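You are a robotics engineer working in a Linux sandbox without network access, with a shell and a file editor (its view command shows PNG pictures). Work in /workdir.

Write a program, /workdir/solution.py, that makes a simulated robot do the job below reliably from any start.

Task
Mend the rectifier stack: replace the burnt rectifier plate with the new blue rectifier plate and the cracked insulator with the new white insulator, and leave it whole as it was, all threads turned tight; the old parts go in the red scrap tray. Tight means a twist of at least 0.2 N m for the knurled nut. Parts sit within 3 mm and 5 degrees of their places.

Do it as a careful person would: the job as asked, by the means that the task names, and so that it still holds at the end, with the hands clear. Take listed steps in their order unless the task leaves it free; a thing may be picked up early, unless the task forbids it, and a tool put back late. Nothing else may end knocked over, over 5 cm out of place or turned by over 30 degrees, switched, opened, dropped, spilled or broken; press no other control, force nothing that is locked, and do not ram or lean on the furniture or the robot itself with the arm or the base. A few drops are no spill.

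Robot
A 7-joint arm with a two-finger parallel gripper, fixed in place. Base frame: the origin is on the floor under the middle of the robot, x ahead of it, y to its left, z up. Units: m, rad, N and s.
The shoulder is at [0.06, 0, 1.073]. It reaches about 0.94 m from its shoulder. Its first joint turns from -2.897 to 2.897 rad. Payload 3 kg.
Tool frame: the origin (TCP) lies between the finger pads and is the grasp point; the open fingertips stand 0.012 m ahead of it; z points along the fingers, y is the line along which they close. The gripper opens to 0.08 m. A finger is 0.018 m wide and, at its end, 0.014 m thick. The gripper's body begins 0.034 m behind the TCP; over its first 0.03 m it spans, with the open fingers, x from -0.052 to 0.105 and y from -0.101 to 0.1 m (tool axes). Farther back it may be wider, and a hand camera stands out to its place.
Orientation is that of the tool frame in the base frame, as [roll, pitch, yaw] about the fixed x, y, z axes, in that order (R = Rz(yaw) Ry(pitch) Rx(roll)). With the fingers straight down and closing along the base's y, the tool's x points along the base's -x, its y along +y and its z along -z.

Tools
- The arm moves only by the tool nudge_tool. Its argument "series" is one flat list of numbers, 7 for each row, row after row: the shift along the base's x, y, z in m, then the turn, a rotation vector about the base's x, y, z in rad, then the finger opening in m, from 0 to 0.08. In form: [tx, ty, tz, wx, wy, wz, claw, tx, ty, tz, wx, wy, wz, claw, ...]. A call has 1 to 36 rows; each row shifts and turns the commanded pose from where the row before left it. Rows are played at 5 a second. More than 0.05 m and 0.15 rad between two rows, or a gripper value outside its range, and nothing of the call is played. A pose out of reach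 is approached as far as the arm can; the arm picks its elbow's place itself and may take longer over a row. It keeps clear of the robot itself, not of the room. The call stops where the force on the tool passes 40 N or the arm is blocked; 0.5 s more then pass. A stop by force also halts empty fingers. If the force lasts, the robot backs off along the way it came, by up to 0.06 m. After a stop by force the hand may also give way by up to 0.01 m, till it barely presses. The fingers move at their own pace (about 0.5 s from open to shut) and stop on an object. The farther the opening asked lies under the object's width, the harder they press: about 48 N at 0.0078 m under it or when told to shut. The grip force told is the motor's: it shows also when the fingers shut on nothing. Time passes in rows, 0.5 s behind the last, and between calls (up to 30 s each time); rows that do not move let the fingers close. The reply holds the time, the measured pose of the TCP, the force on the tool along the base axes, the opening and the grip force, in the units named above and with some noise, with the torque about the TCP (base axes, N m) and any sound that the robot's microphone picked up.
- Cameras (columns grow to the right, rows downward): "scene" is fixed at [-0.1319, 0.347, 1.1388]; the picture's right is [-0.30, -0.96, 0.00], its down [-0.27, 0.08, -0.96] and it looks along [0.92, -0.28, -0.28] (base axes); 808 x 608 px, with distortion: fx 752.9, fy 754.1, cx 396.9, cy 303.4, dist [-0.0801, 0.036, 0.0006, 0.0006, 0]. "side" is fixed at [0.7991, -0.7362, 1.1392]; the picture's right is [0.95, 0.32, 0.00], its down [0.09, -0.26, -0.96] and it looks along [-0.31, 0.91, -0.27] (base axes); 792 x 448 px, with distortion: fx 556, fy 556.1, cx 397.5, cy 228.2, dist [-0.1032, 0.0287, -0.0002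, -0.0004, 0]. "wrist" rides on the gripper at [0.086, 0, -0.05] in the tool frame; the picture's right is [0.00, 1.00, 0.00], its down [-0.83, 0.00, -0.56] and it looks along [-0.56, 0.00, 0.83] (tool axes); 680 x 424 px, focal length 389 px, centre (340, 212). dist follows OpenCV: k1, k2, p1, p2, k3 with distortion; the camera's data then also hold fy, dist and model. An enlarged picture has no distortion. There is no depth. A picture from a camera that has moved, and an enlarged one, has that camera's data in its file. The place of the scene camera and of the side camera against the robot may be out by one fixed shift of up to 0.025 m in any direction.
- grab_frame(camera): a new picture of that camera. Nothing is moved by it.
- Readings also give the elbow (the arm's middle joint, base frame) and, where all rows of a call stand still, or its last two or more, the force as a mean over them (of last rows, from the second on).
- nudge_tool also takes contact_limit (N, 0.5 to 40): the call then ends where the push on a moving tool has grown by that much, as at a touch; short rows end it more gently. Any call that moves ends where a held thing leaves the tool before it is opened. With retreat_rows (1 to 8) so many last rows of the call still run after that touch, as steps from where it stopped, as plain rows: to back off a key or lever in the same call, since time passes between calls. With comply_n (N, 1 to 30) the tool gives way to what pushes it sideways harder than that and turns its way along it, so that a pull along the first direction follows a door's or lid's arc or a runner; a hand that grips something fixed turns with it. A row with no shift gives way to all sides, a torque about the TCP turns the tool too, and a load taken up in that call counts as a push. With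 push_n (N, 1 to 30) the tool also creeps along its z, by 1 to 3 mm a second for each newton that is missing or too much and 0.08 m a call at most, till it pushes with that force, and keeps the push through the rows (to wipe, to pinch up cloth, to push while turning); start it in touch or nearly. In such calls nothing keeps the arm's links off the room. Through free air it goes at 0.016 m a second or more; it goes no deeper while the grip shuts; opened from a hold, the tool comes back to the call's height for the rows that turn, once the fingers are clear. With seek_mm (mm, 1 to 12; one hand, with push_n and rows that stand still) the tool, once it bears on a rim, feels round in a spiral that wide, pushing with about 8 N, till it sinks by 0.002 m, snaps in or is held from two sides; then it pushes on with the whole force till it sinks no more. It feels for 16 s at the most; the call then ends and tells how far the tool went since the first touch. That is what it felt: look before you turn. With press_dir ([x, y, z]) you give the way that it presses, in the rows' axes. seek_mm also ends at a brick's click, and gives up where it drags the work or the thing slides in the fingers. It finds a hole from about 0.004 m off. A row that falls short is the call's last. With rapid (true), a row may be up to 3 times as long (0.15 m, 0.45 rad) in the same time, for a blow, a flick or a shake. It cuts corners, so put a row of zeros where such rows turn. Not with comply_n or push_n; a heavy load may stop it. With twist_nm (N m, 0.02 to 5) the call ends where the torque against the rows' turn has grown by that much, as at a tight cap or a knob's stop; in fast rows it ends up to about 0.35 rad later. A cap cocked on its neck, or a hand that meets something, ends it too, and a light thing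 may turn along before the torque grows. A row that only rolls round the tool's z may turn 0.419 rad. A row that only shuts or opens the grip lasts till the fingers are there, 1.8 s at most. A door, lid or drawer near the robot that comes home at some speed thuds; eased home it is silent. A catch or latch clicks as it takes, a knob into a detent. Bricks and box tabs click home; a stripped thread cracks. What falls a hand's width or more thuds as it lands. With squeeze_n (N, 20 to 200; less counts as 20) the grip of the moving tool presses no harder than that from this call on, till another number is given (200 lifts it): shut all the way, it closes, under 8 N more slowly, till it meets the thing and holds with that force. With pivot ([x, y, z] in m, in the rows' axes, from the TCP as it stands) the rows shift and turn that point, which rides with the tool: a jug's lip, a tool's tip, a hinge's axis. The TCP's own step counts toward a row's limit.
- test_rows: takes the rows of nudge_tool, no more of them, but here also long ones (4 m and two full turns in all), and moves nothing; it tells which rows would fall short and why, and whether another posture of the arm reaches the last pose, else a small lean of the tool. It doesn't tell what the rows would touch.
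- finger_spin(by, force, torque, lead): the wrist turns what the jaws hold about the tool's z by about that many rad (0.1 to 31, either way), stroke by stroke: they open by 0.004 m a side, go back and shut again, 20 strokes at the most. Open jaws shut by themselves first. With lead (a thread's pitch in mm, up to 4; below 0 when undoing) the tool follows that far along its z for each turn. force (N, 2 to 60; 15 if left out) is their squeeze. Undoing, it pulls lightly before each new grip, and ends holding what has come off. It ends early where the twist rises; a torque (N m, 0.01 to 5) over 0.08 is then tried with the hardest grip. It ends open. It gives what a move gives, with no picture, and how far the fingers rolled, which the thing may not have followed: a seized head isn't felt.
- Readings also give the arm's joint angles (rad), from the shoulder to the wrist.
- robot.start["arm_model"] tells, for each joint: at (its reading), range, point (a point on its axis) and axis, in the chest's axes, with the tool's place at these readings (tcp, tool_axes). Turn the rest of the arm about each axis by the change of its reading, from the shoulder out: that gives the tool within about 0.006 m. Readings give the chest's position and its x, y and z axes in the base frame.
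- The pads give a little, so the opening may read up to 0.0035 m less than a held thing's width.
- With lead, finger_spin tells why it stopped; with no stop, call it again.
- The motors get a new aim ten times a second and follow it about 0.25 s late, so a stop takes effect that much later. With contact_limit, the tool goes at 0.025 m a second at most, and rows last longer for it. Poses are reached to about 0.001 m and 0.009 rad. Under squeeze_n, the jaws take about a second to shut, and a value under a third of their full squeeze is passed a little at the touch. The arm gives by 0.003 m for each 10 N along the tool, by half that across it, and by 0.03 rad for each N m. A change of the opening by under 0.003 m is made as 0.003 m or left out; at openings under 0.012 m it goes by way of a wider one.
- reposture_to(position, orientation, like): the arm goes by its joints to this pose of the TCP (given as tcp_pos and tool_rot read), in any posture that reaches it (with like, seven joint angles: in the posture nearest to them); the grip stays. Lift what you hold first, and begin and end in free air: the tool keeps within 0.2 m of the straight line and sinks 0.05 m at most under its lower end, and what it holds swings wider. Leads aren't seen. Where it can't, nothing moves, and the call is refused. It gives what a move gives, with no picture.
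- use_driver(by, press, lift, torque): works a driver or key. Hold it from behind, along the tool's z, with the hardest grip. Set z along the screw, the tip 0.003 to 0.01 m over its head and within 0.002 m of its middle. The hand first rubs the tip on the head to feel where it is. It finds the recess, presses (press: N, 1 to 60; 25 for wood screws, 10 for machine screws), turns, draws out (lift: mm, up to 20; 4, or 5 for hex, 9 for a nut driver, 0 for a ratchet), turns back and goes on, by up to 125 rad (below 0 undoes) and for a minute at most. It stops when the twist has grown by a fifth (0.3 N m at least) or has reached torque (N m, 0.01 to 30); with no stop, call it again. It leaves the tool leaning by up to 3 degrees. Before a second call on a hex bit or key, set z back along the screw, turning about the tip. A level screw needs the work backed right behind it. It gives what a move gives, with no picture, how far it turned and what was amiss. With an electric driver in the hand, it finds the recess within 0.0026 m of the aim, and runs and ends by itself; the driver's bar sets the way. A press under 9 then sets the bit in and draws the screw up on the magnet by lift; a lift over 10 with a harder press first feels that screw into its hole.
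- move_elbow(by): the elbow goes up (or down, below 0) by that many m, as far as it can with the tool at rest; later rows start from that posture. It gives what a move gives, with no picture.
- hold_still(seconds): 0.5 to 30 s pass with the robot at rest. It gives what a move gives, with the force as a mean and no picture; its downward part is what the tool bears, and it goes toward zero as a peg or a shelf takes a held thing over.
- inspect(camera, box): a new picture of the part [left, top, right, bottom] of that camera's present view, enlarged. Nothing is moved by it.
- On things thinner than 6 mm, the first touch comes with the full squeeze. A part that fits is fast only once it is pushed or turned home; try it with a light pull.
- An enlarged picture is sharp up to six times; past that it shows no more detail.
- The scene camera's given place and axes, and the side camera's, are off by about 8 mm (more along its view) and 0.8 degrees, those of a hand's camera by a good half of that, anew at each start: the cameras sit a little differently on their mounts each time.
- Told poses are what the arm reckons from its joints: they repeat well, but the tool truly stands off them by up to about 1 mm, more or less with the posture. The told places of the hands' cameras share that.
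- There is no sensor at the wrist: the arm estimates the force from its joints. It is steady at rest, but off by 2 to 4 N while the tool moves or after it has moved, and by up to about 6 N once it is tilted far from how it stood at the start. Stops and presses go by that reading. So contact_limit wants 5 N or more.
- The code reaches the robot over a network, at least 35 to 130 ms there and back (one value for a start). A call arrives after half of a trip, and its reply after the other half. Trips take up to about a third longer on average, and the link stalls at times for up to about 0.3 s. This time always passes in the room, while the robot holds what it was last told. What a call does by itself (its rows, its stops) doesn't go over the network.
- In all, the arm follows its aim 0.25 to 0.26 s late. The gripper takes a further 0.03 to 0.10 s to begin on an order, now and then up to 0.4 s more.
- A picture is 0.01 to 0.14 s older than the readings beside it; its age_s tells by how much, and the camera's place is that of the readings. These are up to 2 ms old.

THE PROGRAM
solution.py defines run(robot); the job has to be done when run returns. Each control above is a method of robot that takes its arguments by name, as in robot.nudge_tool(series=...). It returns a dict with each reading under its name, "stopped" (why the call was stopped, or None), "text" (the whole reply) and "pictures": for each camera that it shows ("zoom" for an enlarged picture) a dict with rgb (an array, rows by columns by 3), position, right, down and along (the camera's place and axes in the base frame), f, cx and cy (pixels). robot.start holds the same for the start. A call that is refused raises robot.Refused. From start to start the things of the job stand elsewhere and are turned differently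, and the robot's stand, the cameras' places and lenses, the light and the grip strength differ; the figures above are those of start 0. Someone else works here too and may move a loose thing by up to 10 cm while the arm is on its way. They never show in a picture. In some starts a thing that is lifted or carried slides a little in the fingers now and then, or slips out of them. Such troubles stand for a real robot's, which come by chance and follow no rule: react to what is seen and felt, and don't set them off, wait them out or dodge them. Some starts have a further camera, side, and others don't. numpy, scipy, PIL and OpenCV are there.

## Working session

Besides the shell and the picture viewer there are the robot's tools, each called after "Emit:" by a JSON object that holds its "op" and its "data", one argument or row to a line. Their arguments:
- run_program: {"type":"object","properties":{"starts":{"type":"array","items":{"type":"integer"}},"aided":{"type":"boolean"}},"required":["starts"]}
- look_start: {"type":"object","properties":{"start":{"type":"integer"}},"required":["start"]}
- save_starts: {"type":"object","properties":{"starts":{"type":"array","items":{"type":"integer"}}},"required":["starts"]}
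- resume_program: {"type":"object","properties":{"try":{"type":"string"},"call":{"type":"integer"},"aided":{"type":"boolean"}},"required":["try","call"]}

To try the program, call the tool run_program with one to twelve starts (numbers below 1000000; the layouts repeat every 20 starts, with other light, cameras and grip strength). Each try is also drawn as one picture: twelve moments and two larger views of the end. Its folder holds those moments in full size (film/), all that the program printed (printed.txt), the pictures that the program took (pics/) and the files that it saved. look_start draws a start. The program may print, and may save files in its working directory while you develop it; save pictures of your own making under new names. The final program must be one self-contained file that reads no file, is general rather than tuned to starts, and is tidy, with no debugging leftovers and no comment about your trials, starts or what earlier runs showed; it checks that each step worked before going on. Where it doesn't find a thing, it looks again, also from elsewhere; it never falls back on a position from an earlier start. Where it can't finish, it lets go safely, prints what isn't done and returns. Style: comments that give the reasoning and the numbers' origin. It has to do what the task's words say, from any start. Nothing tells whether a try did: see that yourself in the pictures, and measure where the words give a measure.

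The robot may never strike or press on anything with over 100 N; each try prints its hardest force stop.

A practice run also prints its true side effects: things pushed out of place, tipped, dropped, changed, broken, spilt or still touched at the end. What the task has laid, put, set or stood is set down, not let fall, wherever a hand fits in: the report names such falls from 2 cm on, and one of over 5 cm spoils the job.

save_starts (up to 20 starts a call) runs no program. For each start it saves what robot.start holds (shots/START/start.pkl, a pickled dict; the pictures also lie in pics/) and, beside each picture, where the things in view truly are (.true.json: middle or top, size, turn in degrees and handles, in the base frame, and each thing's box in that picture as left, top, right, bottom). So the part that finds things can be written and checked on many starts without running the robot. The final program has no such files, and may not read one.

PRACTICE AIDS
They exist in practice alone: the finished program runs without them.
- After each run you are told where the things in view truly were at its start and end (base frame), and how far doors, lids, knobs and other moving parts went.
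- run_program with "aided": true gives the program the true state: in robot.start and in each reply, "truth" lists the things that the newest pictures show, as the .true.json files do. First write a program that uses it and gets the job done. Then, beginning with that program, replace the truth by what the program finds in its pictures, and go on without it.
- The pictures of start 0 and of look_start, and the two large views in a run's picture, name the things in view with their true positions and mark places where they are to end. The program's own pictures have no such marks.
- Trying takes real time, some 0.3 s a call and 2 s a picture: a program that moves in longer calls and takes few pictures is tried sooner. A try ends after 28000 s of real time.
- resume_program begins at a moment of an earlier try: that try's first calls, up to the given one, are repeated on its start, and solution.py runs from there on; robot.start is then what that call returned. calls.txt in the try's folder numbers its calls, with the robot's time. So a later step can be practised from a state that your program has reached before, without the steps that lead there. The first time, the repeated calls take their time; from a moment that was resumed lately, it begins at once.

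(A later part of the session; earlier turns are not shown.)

View /workdir/v/a.png

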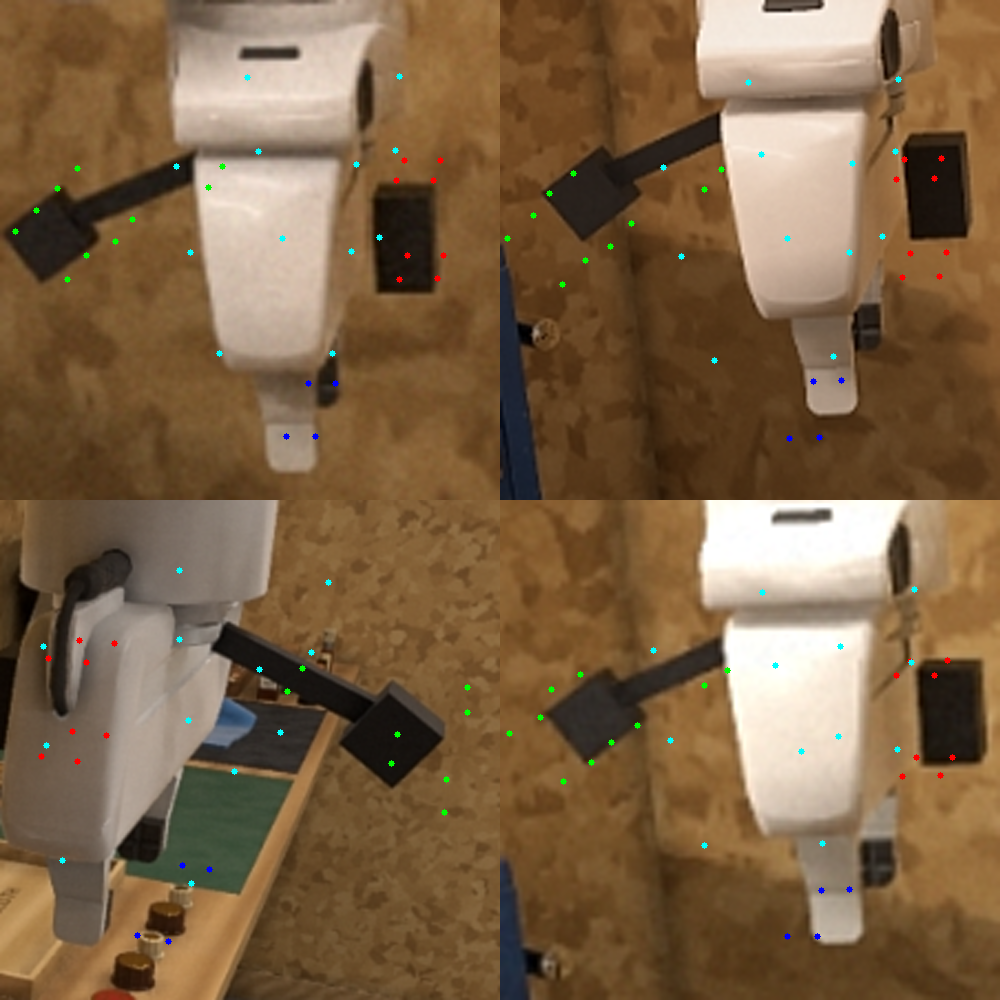

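```bash
cd /workdir && wc -l src/*.py && cat src/a_head.py && cat src/c_arm.py
```

```text
  183 src/a_head.py
  370 src/b_vision.py
  199 src/c_arm.py
  750 src/d_job.py
   71 src/dbg.py
 1573 total
"""Mend the rectifier stack.

The stack is taken apart down to the burnt plate; the old parts go into the scrap tray and the good
ones onto bare bench. Then it is built up again with the new parts and the nut is turned tight.
Every part is looked for just before it is gripped and looked at again after it is let go, so a
part that was moved or has slipped is found and fetched anew.

Lengths are in metres and angles in radians, except in tables that are marked as millimetres.
"""
import itertools
from contextlib import suppress
from dataclasses import dataclass
from functools import cached_property

import cv2
import numpy as np
from scipy.ndimage import distance_transform_edt, map_coordinates
from scipy.optimize import least_squares, minimize
from scipy.spatial.transform import Rotation

MM = 1e-3
TURN = 2 * np.pi
UP = np.array([0.0, 0.0, 1.0])
LEVEL = np.cos(np.radians(8))  # a part that seems tilted by less than this lies flat


class Mishap(Exception):
    """A step went wrong in a way that another attempt may put right."""


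class Unfinished(Exception):
    """The job cannot go on."""


# ------------------------------------------------------------------------------------------------
# The things of the job. Their sizes and colours are measured in enlarged pictures of them.
# ------------------------------------------------------------------------------------------------

class Shape:
    """A round thing. Its profile runs from the bore over the top, down the rim and back underneath,
    as pairs of radius and height (0 at the top) in millimetres; each inner corner shows as a circle."""

    def __init__(self, *profile):
        self.profile = np.array(profile) * MM
        radii, heights = self.profile.T
        self.radius, self.height = radii.max(), -heights.min()
        self.rim = -heights[radii > self.radius - MM].min()  # the height of its widest stretch
        self.hub = radii[heights < -self.rim].max(initial=0.0)  # the radius of what is under that
        self.circles = [r for r, z in self.profile[1:-1] if z > -MM]

    def depth(self, tilt):
        """How far its lowest point lies under the middle of its top when it is tilted that much."""
        return (self.profile @ [abs(np.sin(tilt)), -np.cos(tilt)]).max()


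def disc(radius, height, chamfer, painted=(), bore=4.35):
    """The profile of a chamfered ring as far as the foot of its rim."""
    top = [(r, 0) for r in (bore + chamfer, *painted, radius - chamfer)]
    return [(bore, -height), (bore, -chamfer), *top, (radius, -chamfer), (radius, chamfer - height),
            (radius - chamfer, -height)]


NUT = Shape((3.35, -10), (3.35, 0), (11.6, 0), (12.3, -0.7), (12.3, -9.3), (11.6, -10),
            (7.7, -10), (7.7, -14.5), (7.2, -15), (4, -15), (3.35, -14.3), (3.35, -10))
STUD_END = Shape((0, 0), (1.95, 0), (3, -1.05), (3, -12))  # the bare thread over the sleeve
INSULATOR = Shape(*disc(15, 8, 0.5))
SPACER = Shape(*disc(11, 8, 0.5))  # the lug's ring has the same shape
BLUE_PLATE = Shape(*disc(27, 2, 0.3, painted=(11.2, 20)), (11, -2), (11, -9), (4.35, -9), (4.35, -8))
BURNT_PLATE = Shape(*disc(27, 2, 0.3), *BLUE_PLATE.profile[-4:] / MM)
PLATE_RIM = Shape(*disc(27, 2, 0.3)[2:])  # what shows of a plate with parts on top of it

# Heights over the bench.
NUT_TOP = 126.5 * MM
STUD_TOP = 124.3 * MM
PLATE_TOPS = np.array([61.3, 78.3, 95.3]) * MM  # the plates that can be the uppermost one
PITCH = 1.0 * MM  # M6
NUT_TURNS = 6.5  # from the start of its thread to its seat

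# Boxes round the stud, as seen from the unit's front: left, right, front, back, top.
UNIT_BASE = np.array([-120, 40.5, -47, 47, 18]) * MM
TRANSFORMER = np.array([-116, -56.5, -35.7, 35.7, 53.5]) * MM
COIL = np.array([-106, -66, -26, 26, 70]) * MM
PLATES = np.array([-27, 27, -38, 27, 112]) * MM  # with the lugs' tabs in front
STUD = np.array([-12, 12, -12, 12, 127]) * MM  # with the nut
# The lug's tab, likewise round the top of its ring.
LUG_SLEEVE = np.array([-4.4, 4.4, -36.8, -23, -2.7]) * MM
LUG_NECK = np.array([-3, 3, -23, -11, -3.4]) * MM
# The boxes whose top edges show how the unit and the lug are turned.
UNIT, LUG_TAB = (UNIT_BASE, TRANSFORMER), (LUG_SLEEVE, LUG_NECK)
# The tray's floor and walls round its middle; it is long from front to back.
TRAY_FLOOR = np.array([-47, 47, -77, 77, 4]) * MM
TRAY_WALLS = np.array([[-50, -47, -80, 80, 28], [47, 50, -80, 80, 28],
                       [-50, 50, -80, -77, 28], [-50, 50, 77, 80, 28]]) * MM


@dataclass(eq=False)
class Part:
    name: str
    shape: Shape
    seat: float  # height of its top over the bench when it sits in the stack
    hue: tuple  # log red/green and log blue/green, less those of the bench top
    stacked: bool = True  # whether it is on the stud
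    top: np.ndarray = None  # middle of its top face where it lies loose and is known
    axis: tuple = (0, 0, 1)  # the way that face is turned
    yaw: float = None  # the lug only: the direction from its tab to its ring

    @property
    def fallen(self):
        return self.axis[2] < 1

    @property
    def middle(self):
        return self.top - np.multiply(self.axis, self.shape.height / 2)

    def tilt(self, yaw):
        """How far it is tipped over towards yaw."""
        return np.arctan2(heading(yaw) @ self.axis, self.axis[2])


# ------------------------------------------------------------------------------------------------
# Geometry
# ------------------------------------------------------------------------------------------------

def unit(vectors):
    return vectors / np.linalg.norm(vectors, axis=-1, keepdims=True)


def wrap(angle):
    return (angle + np.pi) % (2 * np.pi) - np.pi


def heading(yaw):
    """The level direction(s) at that angle from the base's x."""
    return np.stack([np.cos(yaw), np.sin(yaw), np.zeros_like(yaw)], -1)


def facing(yaw):
    """Rows: right, back and up for someone who looks towards yaw."""
    return np.array([heading(yaw - np.pi / 2), heading(yaw), UP])


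def circle(count):
    return heading(np.arange(count) * TURN / count)


def tipped(axis):
    """A rotation matrix that takes the vertical to axis."""
    return Rotation.from_euler("ZY", [np.arctan2(axis[1], axis[0]), np.arccos(axis[2])]).as_matrix()


def at_height(point, z):
    return np.array([point[0], point[1], z])


def apart(a, b):
    """Distance as seen from above."""
    return np.linalg.norm((a - b)[..., :2], axis=-1)


def level_grid(centre, reach, cell):
    steps = np.arange(-round(reach / cell), round(reach / cell) + 1) * cell
    x, y = np.meshgrid(steps, steps)
    return centre + np.stack([x, y, np.zeros_like(x)], -1)


def beside(box, points):
    """How far points, in the box's axes, lie outside its footprint (negative inside)."""
    x, y = points[..., 0], points[..., 1]
    return np.maximum(np.maximum(box[0] - x, x - box[1]), np.maximum(box[2] - y, y - box[3]))


def meet(origins, directions):
    """The point nearest to all of these lines of sight, and the distance of the worst one."""
    across = np.array([np.eye(3) - np.outer(d, d) for d in unit(np.array(directions))])
    point = np.linalg.lstsq(across.sum(0), np.einsum("nij,nj->i", across, origins), rcond=None)[0]
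    return point, np.linalg.norm(np.einsum("nij,nj->ni", across, point - origins), axis=1).max()


def hand(yaw, lean=0.0):
    """Fingers down and the camera looking towards yaw; a positive lean lifts the camera's side."""
    return Rotation.from_euler("ZY", [yaw, np.pi + lean])


# ------------------------------------------------------------------------------------------------
# The robot
# ------------------------------------------------------------------------------------------------

FINGERTIP = 12.5 * MM  # ahead of the TCP
TIP_WIDTH = 11 * MM  # the fingers narrow to this at their ends
PALM = 34 * MM  # behind the TCP
TOUCH = 6  # N; the force reading is off by up to 4 N while the arm moves
SWING = 2.6  # the last joint turns 2.86 either way from its middle; the rest is left for the elbow


def hand_points(opening):
    """Points on the gripper's outside in the tool's axes, from its description (in millimetres)."""
    gap = opening / MM / 2
    square = [(x, y) for x in np.linspace(-1, 1, 5) for y in np.linspace(0, 1, 6) if abs(x) == 1 or y in (0, 1)]
    fingers = [(x * half, side * (gap + y * thick), z) for x, y in square for side in (-1, 1)
               for z, half, thick in ((12, 5.5, 14), (6, 9, 14), (-5, 9, 15), (-14, 10, 20), (-25, 10, 26))]
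    palm = [(x * half, y, z) for z, half in ((-34, 20), (-44, 32), (-70, 32), (-100, 32))
            for x in (-1, 0, 1) for y in range(-102, 103, 12)]
    wrist = [(x, y, z) for x, first in ((-52, -44), (52, -104))
             for y in range(-50, 51, 20) for z in range(first, -220, -20)]
    camera = [(x, y, z) for x, z in ((45, -42), (65, -42), (85, -42), (105, -34), (105, -70)) for y in (-22, 0, 22)]
    return np.array([*fingers, *palm, *wrist, *camera]) * MM


class Arm:
    """Moves by the measured pose, and notices when a held part is gone."""

    def __init__(self, robot):
        self.robot = robot
        self.reading = start = robot.start
        self.shoulder = start["chest position"] + start["arm_model"]["point"][1] @ np.array(start["chest axes"])
        self.mid_roll = np.mean(start["arm_model"]["range"][6])
        self.claw = min(start["grip_width"], 0.08)
        self.held_width = None
        self.unloaded = np.array(start["force"])  # the force reading when last in free air

    @property
    def push(self):
        """The force that the surroundings put on the tool."""
        return self.reading["force"] - self.unloaded

    @property
    def pos(self):
        return np.array(self.reading["tcp_pos"])

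    @property
    def rot(self):
        return Rotation.from_euler("xyz", self.reading["tool_rot"])

    @property
    def yaw(self):
        """Counted on past half a turn, the way the last joint is wound."""
        x, y, _ = self.rot.apply([0, 1, 0])
        rough = self.bearing(self.pos) - self.reading["joint angles"][6]
        return rough + wrap(np.arctan2(-x, y) - rough)

    @property
    def lean(self):
        return np.arcsin(self.rot.apply([1, 0, 0])[2])

    def bearing(self, pos):
        return np.arctan2(pos[..., 1] - self.shoulder[1], pos[..., 0] - self.shoulder[0])

    def mid_yaw(self, pos):
        """The hand's yaw there with the last joint in the middle of its range."""
        return self.bearing(pos) - self.mid_roll

    def unwound(self, yaw, pos):
        return self.mid_yaw(pos) + wrap(yaw - self.mid_yaw(pos))

    def spans(self, pos, rot):
        """Whether the arm is long enough. By its model the sixth joint lies 0.207 m behind the TCP
        and 0.088 m beside the tool's axis, and gets 0.719 m from the shoulder; 7 mm are kept spare."""
        local = (self.shoulder - pos) @ rot.as_matrix()
        return np.hypot(apart(local, 0) - 0.088, local[..., 2] + 0.207) < 0.712

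    def reaches(self, pos, yaw, lean):
        return self.spans(pos, hand(yaw, lean)) & (abs(wrap(yaw - self.mid_yaw(pos))) < SWING)

    def within_reach(self, pos, yaw, lean=0.0):
        """pos, or the nearest place towards the shoulder that the arm gets to."""
        line = np.linspace(pos, at_height(self.shoulder, pos[2]), 800)
        return line[self.spans(line, hand(yaw, lean)).argmax()]

    def play(self, steps, **options):
        """Plays rows of shift and turn; tells whether they ran to their end."""
        for first in range(0, len(steps), 36):
            series = [float(x) for step in steps[first:first + 36] for x in (*step, self.claw)]
            self.reading = self.robot.nudge_tool(series=series, **options)
            stopped = self.reading["stopped"] or ""
            if self.held_width and ("left the tool" in stopped or self.reading["grip_width"] < self.held_width - 4 * MM):
                self.held_width = None
                raise Mishap("it slipped out of the fingers")
            if stopped:
                return False
        return True

    def shift(self, by, step=0.04, **options):
        count = int(np.linalg.norm(by) / step) + 1
        return self.play([(*(by / count), 0, 0, 0)] * count, **options)

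    def go(self, pos, yaw, lean=0.0):
        """A move through free air, turning the way round that the last joint allows. It is straight,
        except where the leaning hand has to swerve towards the shoulder to stay within reach."""
        start, end = np.array([*self.pos, self.yaw, self.lean]), np.array([*pos, self.unwound(yaw, pos), lean])
        askew = (self.rot.inv() * hand(*start[3:])).as_rotvec()
        count = int(max(np.linalg.norm((end - start)[:3]) / 0.04, np.linalg.norm((end - start)[3:]) / 0.12,
                        np.linalg.norm(askew) / 0.02)) + 1
        path = np.linspace(start, end, count + 1)
        places = [self.pos, *(self.within_reach(pose[:3], *pose[3:]) for pose in path[1:-1]), pos]
        rots = [hand(*pose[3:]) for pose in path]
        steps = [(*shift, *((b * a.inv()).as_rotvec() + a.apply(askew) / count))
                 for shift, a, b in zip(np.diff(places, axis=0), rots, rots[1:])]
        if not self.play(steps) or np.linalg.norm(pos - self.pos) > 0.01:
            raise Mishap("the arm did not get where it was sent")
        self.unloaded = np.array(self.reading["force"])

    def steer(self, over):
        """A sideways step back above that point, since friction leaves the arm up to a millimetre
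        off its aim. Where the stud pushes sideways, the step is the arm's give under that push."""
        if apart(self.push, 0) > 3.5:
            return at_height(0.15 * MM * self.push, 0)
        return at_height(0.7 * (over - self.pos), 0)

    def centre(self, over, tolerance):
        for _ in range(3):
            if apart(over, self.pos) > tolerance:
                self.shift(self.steer(over))

    def feel_to(self, z, over=None, step=1.5 * MM, stage=1.0):
        """Goes up or down to height z; tells whether it got there without meeting anything.

        With over, it steers back above that point after each stage of the way. The force reading is
        noisy in motion, so a touch is two stops at one height, or a push that lasts at rest."""
        way = np.sign(z - self.pos[2])
        stopped_at = np.inf
        for _ in range(25):
            left = way * (z - self.pos[2])
            if left < 0.8 * MM:
                return True
            aside = np.zeros(3) if over is None else self.steer(over)
            ran = self.shift(aside + way * min(left, stage) * UP, step, contact_limit=TOUCH)
            if -way * self.push[2] > 4.5:
                self.shift(0.3 * MM * self.push[2] * UP)  # takes the arm's give back
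                break
            if not ran:
                if abs(self.pos[2] - stopped_at) < 0.6 * MM:
                    break
                stopped_at, step = self.pos[2], min(step, 1.5 * MM)
        return False

    def descend(self, pos, step=5 * MM):
        """Goes down among the things on the bench, slowly enough for any touch to stay gentle."""
        if not self.feel_to(pos[2], over=pos, step=step):
            raise Mishap("something is in the hand's way")

    def open(self, width):
        self.claw, self.held_width = min(width, 0.08), None
        self.play([np.zeros(6)])

    def spin(self, angle, **options):
        """Turns the nut clockwise stroke by stroke in the hardest grip; returns how far it got."""
        lead = float(np.sign(angle) * PITCH / MM)
        self.reading = self.robot.finger_spin(by=float(angle), force=60, lead=lead, **options)
        self.claw, self.held_width = self.reading["grip_width"], None
        return abs(self.reading["fingers rolled"])

    def grip(self, width):
        """Asks for an opening just over the stud's 8 mm, so that fingers which have lost their part
        do not shut on the stud. The pads give, so the reading may be 3.5 mm under the width."""
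        self.claw = 9 * MM
        self.play([np.zeros(6)], squeeze_n=40)
        if not width - 4 * MM < self.reading["grip_width"] < width + 1.5 * MM:
            raise Mishap("the fingers did not close on it properly")
        self.held_width = self.reading["grip_width"]


class HandCamera:
    def __init__(self, robot, arm):
        self.robot, self.arm = robot, arm
        self.mount = np.zeros(6)
        self.first = robot.start["pictures"]["wrist"], arm.pos, arm.rot

    def look(self):
        return View(self.robot.grab_frame(camera="wrist")["pictures"]["wrist"], self.mount)

    def zoom(self, point, radius):
        """An enlarged picture of what lies within radius of the point."""
        picture, pos, rot = self.first
        whole = View(picture, self.mount)
        point = pos + (rot * self.arm.rot.inv()).apply(point - self.arm.pos)  # as seen from the first pose
        share = 2 * radius * whole.focal[1] / abs((point - whole.place) @ whole.axes[:, 2]) / whole.size[1]
        half = whole.size / 2 * np.clip(share, 1 / 6, 1)
        middle = np.clip(whole.project(point), half, whole.size - half)
        box = [round(x) for x in (*(middle - half), *(middle + half))]
        return View(self.robot.inspect(camera="wrist", box=box)["pictures"]["zoom"], self.mount)
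```

```bash
cd /workdir && sed -n 1,420p src/d_job.py
```

```text
# ------------------------------------------------------------------------------------------------
# What is where
# ------------------------------------------------------------------------------------------------

class Bench:
    """Looks at the bench and keeps what it has seen."""

    def __init__(self, robot, arm, camera):
        self.robot, self.arm, self.camera = robot, arm, camera
        teal, brass = (-0.85, 0.47), (0.13, -0.92)
        self.nut = Part("knurled nut", NUT, NUT_TOP, brass)
        self.cracked = Part("cracked insulator", INSULATOR, 111.3 * MM, (-0.04, 0.05))
        self.lug = Part("red terminal lug", SPACER, 103.3 * MM, brass)
        self.plate = Part("upper blue plate", BLUE_PLATE, PLATE_TOPS[2], teal)
        self.spacer = Part("copper spacer", SPACER, 86.3 * MM, (0.46, -0.55))
        self.burnt = Part("burnt plate", BURNT_PLATE, PLATE_TOPS[1], (-0.03, 0.22))
        self.new_plate = Part("new blue plate", BLUE_PLATE, self.burnt.seat, teal, stacked=False)
        self.white = Part("white insulator", INSULATOR, self.cracked.seat, (-0.18, 0.24), stacked=False)
        self.parts = [self.nut, self.cracked, self.lug, self.plate, self.spacer, self.burnt,
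                      self.new_plate, self.white]
        self.stud = None  # where the stud's axis meets the bench top
        self.yaw = None  # the direction from the unit's front to its back
        self.lug_turn = None  # the lug's yaw against the unit's, as it was found
        self.leaflet = None  # a point on it and its normal
        self.tray = None  # its middle and yaw
        self.wood = None  # the bench top's hue
        self.overview = None  # the newest picture of the whole place

    @property
    def clear(self):
        """The TCP's height at which the longest held part, the nut, passes over the stud even after
        it has slid down to the fingertips."""
        return self.stud[2] + STUD_TOP + FINGERTIP + NUT.height + 5 * MM

    def travel(self, pos, yaw, lean=0.0):
        """Goes to a pose at or above the clear height, rising straight up first."""
        if self.arm.pos[2] < self.clear - 3 * MM:
            self.arm.shift(UP * (self.clear - self.arm.pos[2]))
        self.arm.go(self.arm.within_reach(pos, yaw, lean), yaw, lean)

    def look_down_on(self, point, yaw):
        """A picture centred on point from shoulder height, which is above all on the bench. The
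        camera is 0.086 m behind and 0.05 m above the TCP and looks 0.68 m ahead for each m down."""
        height = self.arm.shoulder[2]
        pos = at_height(point + heading(yaw) * (0.086 - 0.68 * (height + 0.05 - point[2])), height)
        if self.stud is None:
            self.arm.go(self.arm.within_reach(pos, yaw), yaw)
        else:
            self.travel(pos, yaw)
        return self.camera.look()

    # ---- The first survey

    def glimpses(self):
        """Wide pictures that may show the stack: the fixed cameras', then a sweep of the hand's."""
        for name in self.robot.start["pictures"]:
            if name != "wrist":
                yield View(self.robot.grab_frame(camera=name)["pictures"][name])
        for bearing in (0.0, 0.8, -0.8):
            self.arm.go(self.arm.shoulder + 0.45 * heading(bearing), bearing)
            yield self.camera.look()

    def survey(self):
        for glimpse in self.glimpses():
            try:
                views = self.measure_stack(glimpse)
                break
            except Mishap as mishap:
                print(f"Looking for the stack again: {mishap}.")
        else:
            raise Unfinished("the rectifier stack was not found")
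        # The bench top is what most of the ground round the unit shows.
        ground = level_grid(self.stud - 0.08 * heading(self.yaw), 0.13, 5 * MM)
        self.wood = np.median(np.vstack([v.sample(v.tints, ground)[v.shows(ground)] for v in views[:2]]), 0)[:2]
        dbg("wood", self.wood)  #DBG
        self.locate_tray()
        for part in (self.new_plate, self.white):
            self.search(part)

    def measure_stack(self, glimpse):
        """Closes in on the stack from a wide picture, calibrates the hand camera on the way and
        measures the unit. Returns the hand's wide views."""
        guess, likeness = spot_stack(glimpse)
        dbg("glimpse", guess, likeness)  #DBG
        if likeness < 0.4:
            raise Mishap("nothing in the picture looks like it")
        line = glimpse.place, guess
        views, pixels = [], []
        for turn in (-0.2, 0.8):
            view = self.look_down_on(guess, self.arm.bearing(guess) + turn)
            guess, likeness = spot_stack(view, line)
            dbg("spot", guess, likeness)  #DBG
            if likeness < 0.4:
                raise Mishap("the hand camera does not show it")
            views.append(view)
            pixels.append(view.project(guess))

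        def nut_by_sketch():
            plate, miss = meet([v.place for v in views[:2]], [v.rays(p) for v, p in zip(views, pixels)])
            dbg("sketch", plate, miss)  #DBG
            if miss > 0.015:
                raise Mishap("two pictures show it in different places")
            return plate + UP * (NUT_TOP - PLATE_TOPS[-1])

        # Turning the hand shows the mount's sideways error, leaning it the error along the fingers.
        top, close_ups = nut_by_sketch(), []
        for turn, lean in ((2.0, 0.3), (1.2, 0.0), (0.4, -0.35), (-0.5, 0.0)):
            yaw = self.arm.bearing(top) + turn
            pos = top + 0.085 * UP + 0.13 * lean * heading(yaw)
            self.arm.go(self.arm.within_reach(pos, yaw, lean), yaw, lean)
            views.append(self.camera.look())
            close_ups.append(self.camera.zoom(top - 0.015 * UP, 0.05))
        marks = []
        for reach in (0.012, 0.005):
            self.camera.mount, features = calibrate([view.picture for view in views], marks)
            views, close_ups = ([View(v.picture, self.camera.mount) for v in some] for some in (views, close_ups))
            fits = [fit_level(view, NUT, top if marks else nut_by_sketch(), reach) for view in close_ups]
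            marks = [(view.picture, view.project(point)) for view, (point, _) in zip(close_ups, fits)]
            top, miss = meet([v.place for v in close_ups], [p - v.place for v, (p, _) in zip(close_ups, fits)])
            dbg("nut", top, miss * 1e3, [f[1] for f in fits])  #DBG
            if miss > 3 * MM or np.median([match for _, match in fits]) < SEEN:
                raise Mishap("the nut does not show clearly")
        self.stud = top - NUT_TOP * UP
        self.yaw, match = fit_yaw(views, UNIT, self.stud)
        dbg("unit yaw", np.degrees(self.yaw), match)  #DBG
        self.lug.yaw, match = fit_yaw(close_ups, LUG_TAB, self.stud + self.lug.seat * UP)
        dbg("lug yaw", np.degrees(self.lug.yaw), match)  #DBG
        self.lug_turn = wrap(self.lug.yaw - self.yaw)
        # The leaflet's drawings give most of the features that lie above the bench.
        self.leaflet = find_slope(features[(features[:, 2] > self.stud[2] + 0.01) & (apart(features, top) < 0.35)])
        dbg("leaflet", self.leaflet and (facing(self.yaw) @ self.leaflet[1], (self.stud - self.leaflet[0]) @ self.leaflet[1]))  #DBG
        return views

    # ---- Finding things again

    def vantages(self):
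        """Pictures of the place round the unit: from its front, then from further and further aside."""
        for right, back, turn in ((0, -0.05, 0), (-0.15, -0.03, 0.3), (0.15, -0.03, -0.3), (-0.1, -0.2, 0),
                                  (0.15, -0.2, 0), (-0.05, 0.03, -1.2), (0.05, 0.03, 1.2)):
            view = self.look_down_on(self.stud + [right, back, 0] @ facing(self.yaw), self.yaw + turn)
            if not (right or turn):
                self.overview = view
            yield view

    def locate_tray(self):
        for view in self.vantages():
            tray = find_tray(view, self.stud, self.wood)
            if tray:
                self.tray = tray
                dbg("tray at", self.tray[0], np.degrees(self.tray[1]))  #DBG
                return
        raise Unfinished("the red scrap tray was not found")

    def locate_unit(self, yaw):
        """Looks for the unit after it was moved. Its outline tells the stack from a loose plate."""
        view = self.look_down_on(self.stud, yaw)
        studs = [at_height(fit_level(view, PLATE_RIM, ring, 6 * MM)[0], self.stud[2])
                 for shape, z in itertools.product((PLATE_RIM, BLUE_PLATE), PLATE_TOPS)
                 for ring in find_rings(view, shape, self.stud + z * UP, 0.12)[:4]]
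        stud, yaw, match = best((stud, *fit_yaw([view], UNIT, stud)) for stud in (self.stud, *studs))
        dbg("unit again", stud, yaw, match)  #DBG
        if match > SEEN:
            self.stud, self.yaw = stud, yaw

    def visit_stack(self):
        """Measures the stud's place anew, since the unit stands loose, and returns the close-up.
        From 2 cm beyond the stud and 4.5 cm above it, the camera sees it past any held part."""
        for turn in (None, 0.0, 0.6, -0.6):
            if turn is not None:
                self.locate_unit(self.yaw + turn)
            tip = self.stud + STUD_TOP * UP
            self.travel(tip + 0.02 * heading(self.yaw) + 0.045 * UP, self.yaw)
            view = self.camera.zoom(tip - 0.018 * UP, 0.042)
            axis, match = best(fit_level(view, PLATE_RIM, tip + (z - STUD_TOP) * UP, 0.03) for z in PLATE_TOPS)
            dbg("stack plate", (axis - self.stud) * 1e3, match)  #DBG
            # Stray arcs match a bare rim by up to 0.4, the whole rim by over 0.5.
            if match > 0.45 and apart(axis, tip) < 8 * MM:
                tip, match = fit_level(view, STUD_END, at_height(axis, tip[2]))
                dbg("stack tip", (tip - self.stud) * 1e3, match)  #DBG
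                self.stud = at_height(tip if match > SEEN and apart(tip, axis) < MM and not self.nut.stacked else axis, self.stud[2])
                return view
        raise Unfinished("the stack is no longer to be seen")

    def on_stud(self, part, view):
        """The part's top if the close-up shows it on the stud, at its seat or higher, else None.
        The camera looks at a slant, so with the axis known the picture gives the height."""
        aside = np.arange(-0.6, 0.7, 0.3)[:, None] * MM * facing(self.yaw)[0]
        heights = np.arange(part.seat - 2 * MM, STUD_TOP + part.shape.height + MM, 0.25 * MM)
        top, _ = best(best_outline(view, part.shape, self.stud + z * UP + aside) for z in heights)
        top, match = fit_level(view, part.shape, top)
        dbg("on stud", part.name, (top - self.stud - part.seat * UP) * 1e3, match, self.hue(view, part.shape, top))  #DBG
        part.stacked = match > SEEN and apart(top, self.stud) < 1.5 * MM and self.has_colour(part, view, top)
        if part.stacked and part is self.lug:
            part.yaw, match = fit_yaw([view], LUG_TAB, top)
            dbg("lug yaw", np.degrees(part.yaw), match)  #DBG
        return top if part.stacked else None

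    def hue(self, view, shape, top, axis=UP):
        """The colour of a part, 3 mm inside its rim, against that of the bench."""
        rings = (shape.radius - 3 * MM) * circle(32) - np.linspace(0, shape.rim, 3)[:, None, None] * UP
        return np.median(view.sample(view.tints, top + rings @ tipped(axis).T), (0, 1))[:2] - self.wood

    def has_colour(self, part, view, top, axis=UP):
        return np.linalg.norm(self.hue(view, part.shape, top, axis) - part.hue) < 0.55

    def unclaimed(self, part, view, point):
        """Whether what shows at that point is within the arm's reach and is neither another part, nor
        the unit, nor the leaflet."""
        return (np.linalg.norm(point - self.arm.shoulder) < 0.94
                and all(apart(other.top, point) > 0.012 for other in self.loose(but=part))
                and self.room(np.linspace(point, view.place, 80)[1:], part) > -3 * MM)

    def confirm(self, part, guess, may_have_fallen=True):
        """Whether a close-up from where the hand is shows the part lying near guess; notes how it lies."""
        shape, ground = part.shape, self.ground(guess)
        view = self.camera.zoom(guess, 0.045)
        guess = view.slide_to(guess, ground + shape.height)
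        top, match = fit_level(view, shape, guess, 0.03)
        dbg("confirm", part.name, top, (top - guess) * 1e3, match, self.hue(view, part.shape, top))  #DBG
        fits = [(top, UP, match)] if match > SEEN else []
        if may_have_fallen and match < 0.58:  # an upturned nut matches the upright outline by up to 0.53
            patch = [*find_colour(view, part.hue, self.wood, guess, 0.04), guess][0]
            top, axis, match = fit_fallen(view, shape, patch, ground)
            dbg("fallen", top, axis, match, self.hue(view, part.shape, top, axis))  #DBG
            if axis[2] < LEVEL and match > 0.45:  # with so many poses to choose from, chance gives 0.4
                fits.append((top, axis, match))
        fits = [fit for fit in fits if self.has_colour(part, view, *fit[:2]) and self.unclaimed(part, view, fit[0])]
        if fits:
            part.top, part.axis, _ = best(fits)
            if part is self.lug:
                part.yaw, match = fit_yaw([view], LUG_TAB, part.top)
                dbg("lug yaw", np.degrees(part.yaw), match)  #DBG
        return bool(fits)

    def revisit(self, part, yaw):
        """Whether the part still lies where it was, as seen from above it at the camera's slant."""
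        self.travel(at_height(part.top, self.clear), yaw)
        return self.confirm(part, part.middle)

    def search(self, part):
        """Looks all round the unit for the part lying flat, and then for a patch of its colour."""
        centre, tried = self.stud + part.shape.height * UP, []
        for fallen in (False, True):
            for view in self.vantages():
                if fallen:
                    guesses = find_colour(view, part.hue, self.wood, centre, 0.4)[:40]
                else:
                    rings = find_rings(view, part.shape, centre, 0.4)[:40]
                    guesses = [ring for ring in rings if self.has_colour(part, view, ring)]
                guesses = [self.resting(view, guess, part.shape) for guess in guesses]
                # What has misled from three sides makes way for less likely guesses.
                guesses = [guess for guess in guesses if self.unclaimed(part, view, guess)
                           and sum(apart(guess, other) < 0.02 for other in tried) < 3]
                for guess in guesses[:3]:
                    tried.append(guess)
                    if self.confirm(part, guess, fallen):
                        if self.revisit(part, self.arm.yaw):
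                            return
                        break  # the hand has left the vantage
            tried.clear()
        raise Unfinished(f"the {part.name} was not found")

    def lug_error(self):
        """The turn that the lug lacks to point the way it did."""
        return wrap(self.yaw + self.lug_turn - self.lug.yaw)

    def lug_has_turned(self):
        """Whether new looks at it and the unit show it off by over 3 of the task's 5 degrees."""
        close_up = self.visit_stack()
        self.lug.yaw, match = fit_yaw([close_up], LUG_TAB, self.stud + self.lug.seat * UP)
        self.yaw, _ = fit_yaw([self.look_down_on(self.stud, self.yaw)], UNIT, self.stud)
        dbg("final lug yaw", np.degrees(self.lug.yaw), np.degrees(self.yaw), np.degrees(self.lug_error()), match)  #DBG
        return match > SEEN and abs(self.lug_error()) > np.radians(3)

    def not_in_tray(self):
        """Those of the old parts that a new look does not show in the tray."""
        self.locate_tray()
        for part in (self.cracked, self.burnt):
            if not self.revisit(part, self.yaw):
                self.search(part)
            if beside(TRAY_FLOOR, facing(self.tray[1]) @ (part.top - self.tray[0])) > 0:
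                yield part

    # ---- Room for the hand

    def loose(self, but=None):
        return [part for part in self.parts if part.top is not None and part is not but]

    def ground(self, point):
        """The height of what a part at that place lies on."""
        supports = [(self.stud, self.yaw, box) for box in (UNIT_BASE, TRANSFORMER, COIL)] + [(*self.tray, TRAY_FLOOR)]
        return self.stud[2] + max([box[4] for origin, yaw, box in supports
                                   if beside(box, facing(yaw) @ (point - origin)) < 0], default=0.0)

    def resting(self, view, point, shape):
        """The first place on the line of sight to point at which the top of a lying part can be."""
        line = view.slide_to(point, self.stud[2] + shape.height + np.arange(COIL[4], 0, -MM)[:, None])
        return next((place for place in line if place[2] <= self.ground(place) + shape.height), point)

    def obstacles(self, part):
        """What the hand must keep off while it handles the part: origin, yaw and boxes of each."""
        yield self.stud, self.yaw, [UNIT_BASE, TRANSFORMER, COIL] + ([] if part.stacked else [PLATES, STUD])
        yield *self.tray, TRAY_WALLS
        for other in self.loose(but=part):
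            r = other.shape.radius
            if other is self.lug:
                yield other.top, other.yaw, [(-r, r, LUG_SLEEVE[2], r, 0)]
            else:
                yield other.top, self.tray[1], [(-r, r, -r / 2, r / 2, 0), (-r / 2, r / 2, -r, r, 0),
                                                (-0.8 * r, 0.8 * r, -0.8 * r, 0.8 * r, 0)]

    def room(self, points, part):
        """The least distance from each set of points to the things on the bench. Heights are known
        about four times as well as places, so a gap above a thing counts fourfold."""
        gaps = np.where(points[..., 2] < self.stud[2] - 0.1 * MM, -np.inf, np.inf)
        if self.leaflet:
            gaps = np.minimum(gaps, (points - self.leaflet[0]) @ self.leaflet[1])
        for origin, yaw, boxes in self.obstacles(part):
            local = (points - origin) @ facing(yaw).T
            for box in boxes:
                gaps = np.minimum(gaps, np.maximum(beside(box, local), 4 * (local[..., 2] - box[4])))
        return gaps.min(-1)

    def bare(self, view, spots, radius, sheen=0.0):
        """For each spot, whether the picture shows nothing but bench top within radius of it. sheen
        is how far the hue of a whole spot may be off, as it is when seen against the light."""
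        disc = level_grid(np.zeros(3), radius, 4 * MM)
        points = spots[:, None] + disc[apart(disc, 0) <= radius]
        hues = view.sample(view.tints, points)[..., :2]
        usual = self.wood + np.clip(np.median(hues, 1, keepdims=True) - self.wood, -sheen, sheen)
        return ((np.linalg.norm(hues - usual, axis=-1) < 0.25) & view.shows(points)).mean(1) > 0.98


# ------------------------------------------------------------------------------------------------
# The job
# ------------------------------------------------------------------------------------------------

# The burnt plate's disc lies 47 mm under the stud's end, more than the fingers are long. Leaning by
# 35 degrees takes the palm past the stud.
DEEP_LEAN = 0.61
# Beyond the first of these leans the camera would meet the bench, and beyond the last the wrist.
LEANS = np.array([-0.46, -0.3, 0.0, 0.15, 0.3, 0.45, DEEP_LEAN, 0.75, 0.84])
RELEASE = 5 * MM  # the fingers open this much to let go; the gripper may leave out less than 3 mm
TWIST = 0.3  # N m: the task's 0.2 and the torque reading's error


def grip_offset(part, yaw, lean):
    """From the top of a part to the TCP that grips it. The fingers' middle line crosses the part's
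    axis 2 mm under the rim's upper end (half way along a rim that lies on its side), and their lowest
    corner stays 1 mm above the ground. Taken by the very tips, a fallen part lets the hand lean far."""
    shape, tilt = part.shape, part.tilt(yaw)
    inset = shape.rim / 2 - (shape.rim / 2 - 2 * MM) * np.cos(tilt)
    depth = min(shape.depth(tilt) - inset * np.cos(tilt) - MM, 10 * MM)
    beyond = (depth - TIP_WIDTH / 2 * abs(np.sin(lean))) / np.cos(lean)
    if part.fallen:
        beyond = min(beyond, 4.5 * MM)
    return hand(yaw, lean).apply(UP) * (beyond - FINGERTIP) - np.multiply(part.axis, inset)


class Job:
    def __init__(self, robot):
        self.arm = Arm(robot)
        self.camera = HandCamera(robot, self.arm)
        self.bench = bench = Bench(robot, self.arm, self.camera)
        self.lean = 0.0  # of the hand, when the part in it is level
        self.held = None  # the top of that part in the tool's axes
        self.failed_grips = []  # yaw and lean of the vain attempts at the present part
        self.moves = [(bench.nut, self.park), (bench.cracked, self.scrap), (bench.lug, self.park),
                      (bench.plate, self.park), (bench.spacer, self.park), (bench.burnt, self.scrap)]
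        self.moves += [(part, self.stack) for part in (bench.new_plate, bench.spacer, bench.plate, bench.lug,
                                                       bench.white, bench.nut)]

    def mend(self):
        if self.bench.stud is None:  #DBG
            self.bench.survey()  #DEDENT
        for _ in range(3):
            while self.moves:
                checkpoint(self)  #DBG
                self.move(*self.moves[0])
                self.moves.pop(0)
            self.moves = self.corrections()
            if not self.moves:
                self.bench.look_down_on(self.bench.stud, self.bench.yaw)  # leaves the hand well clear
                return
        raise Unfinished("things do not stay as they were put")

    def corrections(self):
        """The moves that a last inspection calls for: the tray may have been moved from under a part,
        and the nut may have taken the lug round with it."""
        bench = self.bench
        moves = [(part, self.scrap) for part in bench.not_in_tray()]
        if bench.lug_has_turned():
            moves += [(bench.nut, self.park), (bench.white, self.park)]
            moves += [(part, self.stack) for part in (bench.lug, bench.white, bench.nut)]
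        return moves

    def move(self, part, put):
        """Takes the part and puts it somewhere. If it has fallen over, or lies too cramped for the
        upright grip that the stud needs, it is first laid down and taken up anew until it lies right."""
        for _ in range(12):
            try:
                self.pick(part, put)
                if put == self.scrap or (put == self.stack and abs(self.lean) < 0.01):
                    return put(part)
                self.park(part)
                if put == self.park and not part.fallen:
                    return None
            except Mishap as mishap:
                print(f"Trying the {part.name} again: {mishap}.")
                self.free_hand(part)
        raise Unfinished(f"the {part.name} could not be put in its place")

    def free_hand(self, part):
        """After a mishap: a part that is still held is set down, and the hand rises."""
        if self.arm.held_width and not part.stacked:
            try:
                self.park(part)
            except Mishap as mishap:
                print(f"While setting the {part.name} down: {mishap}.")
        self.let_go(part)
```

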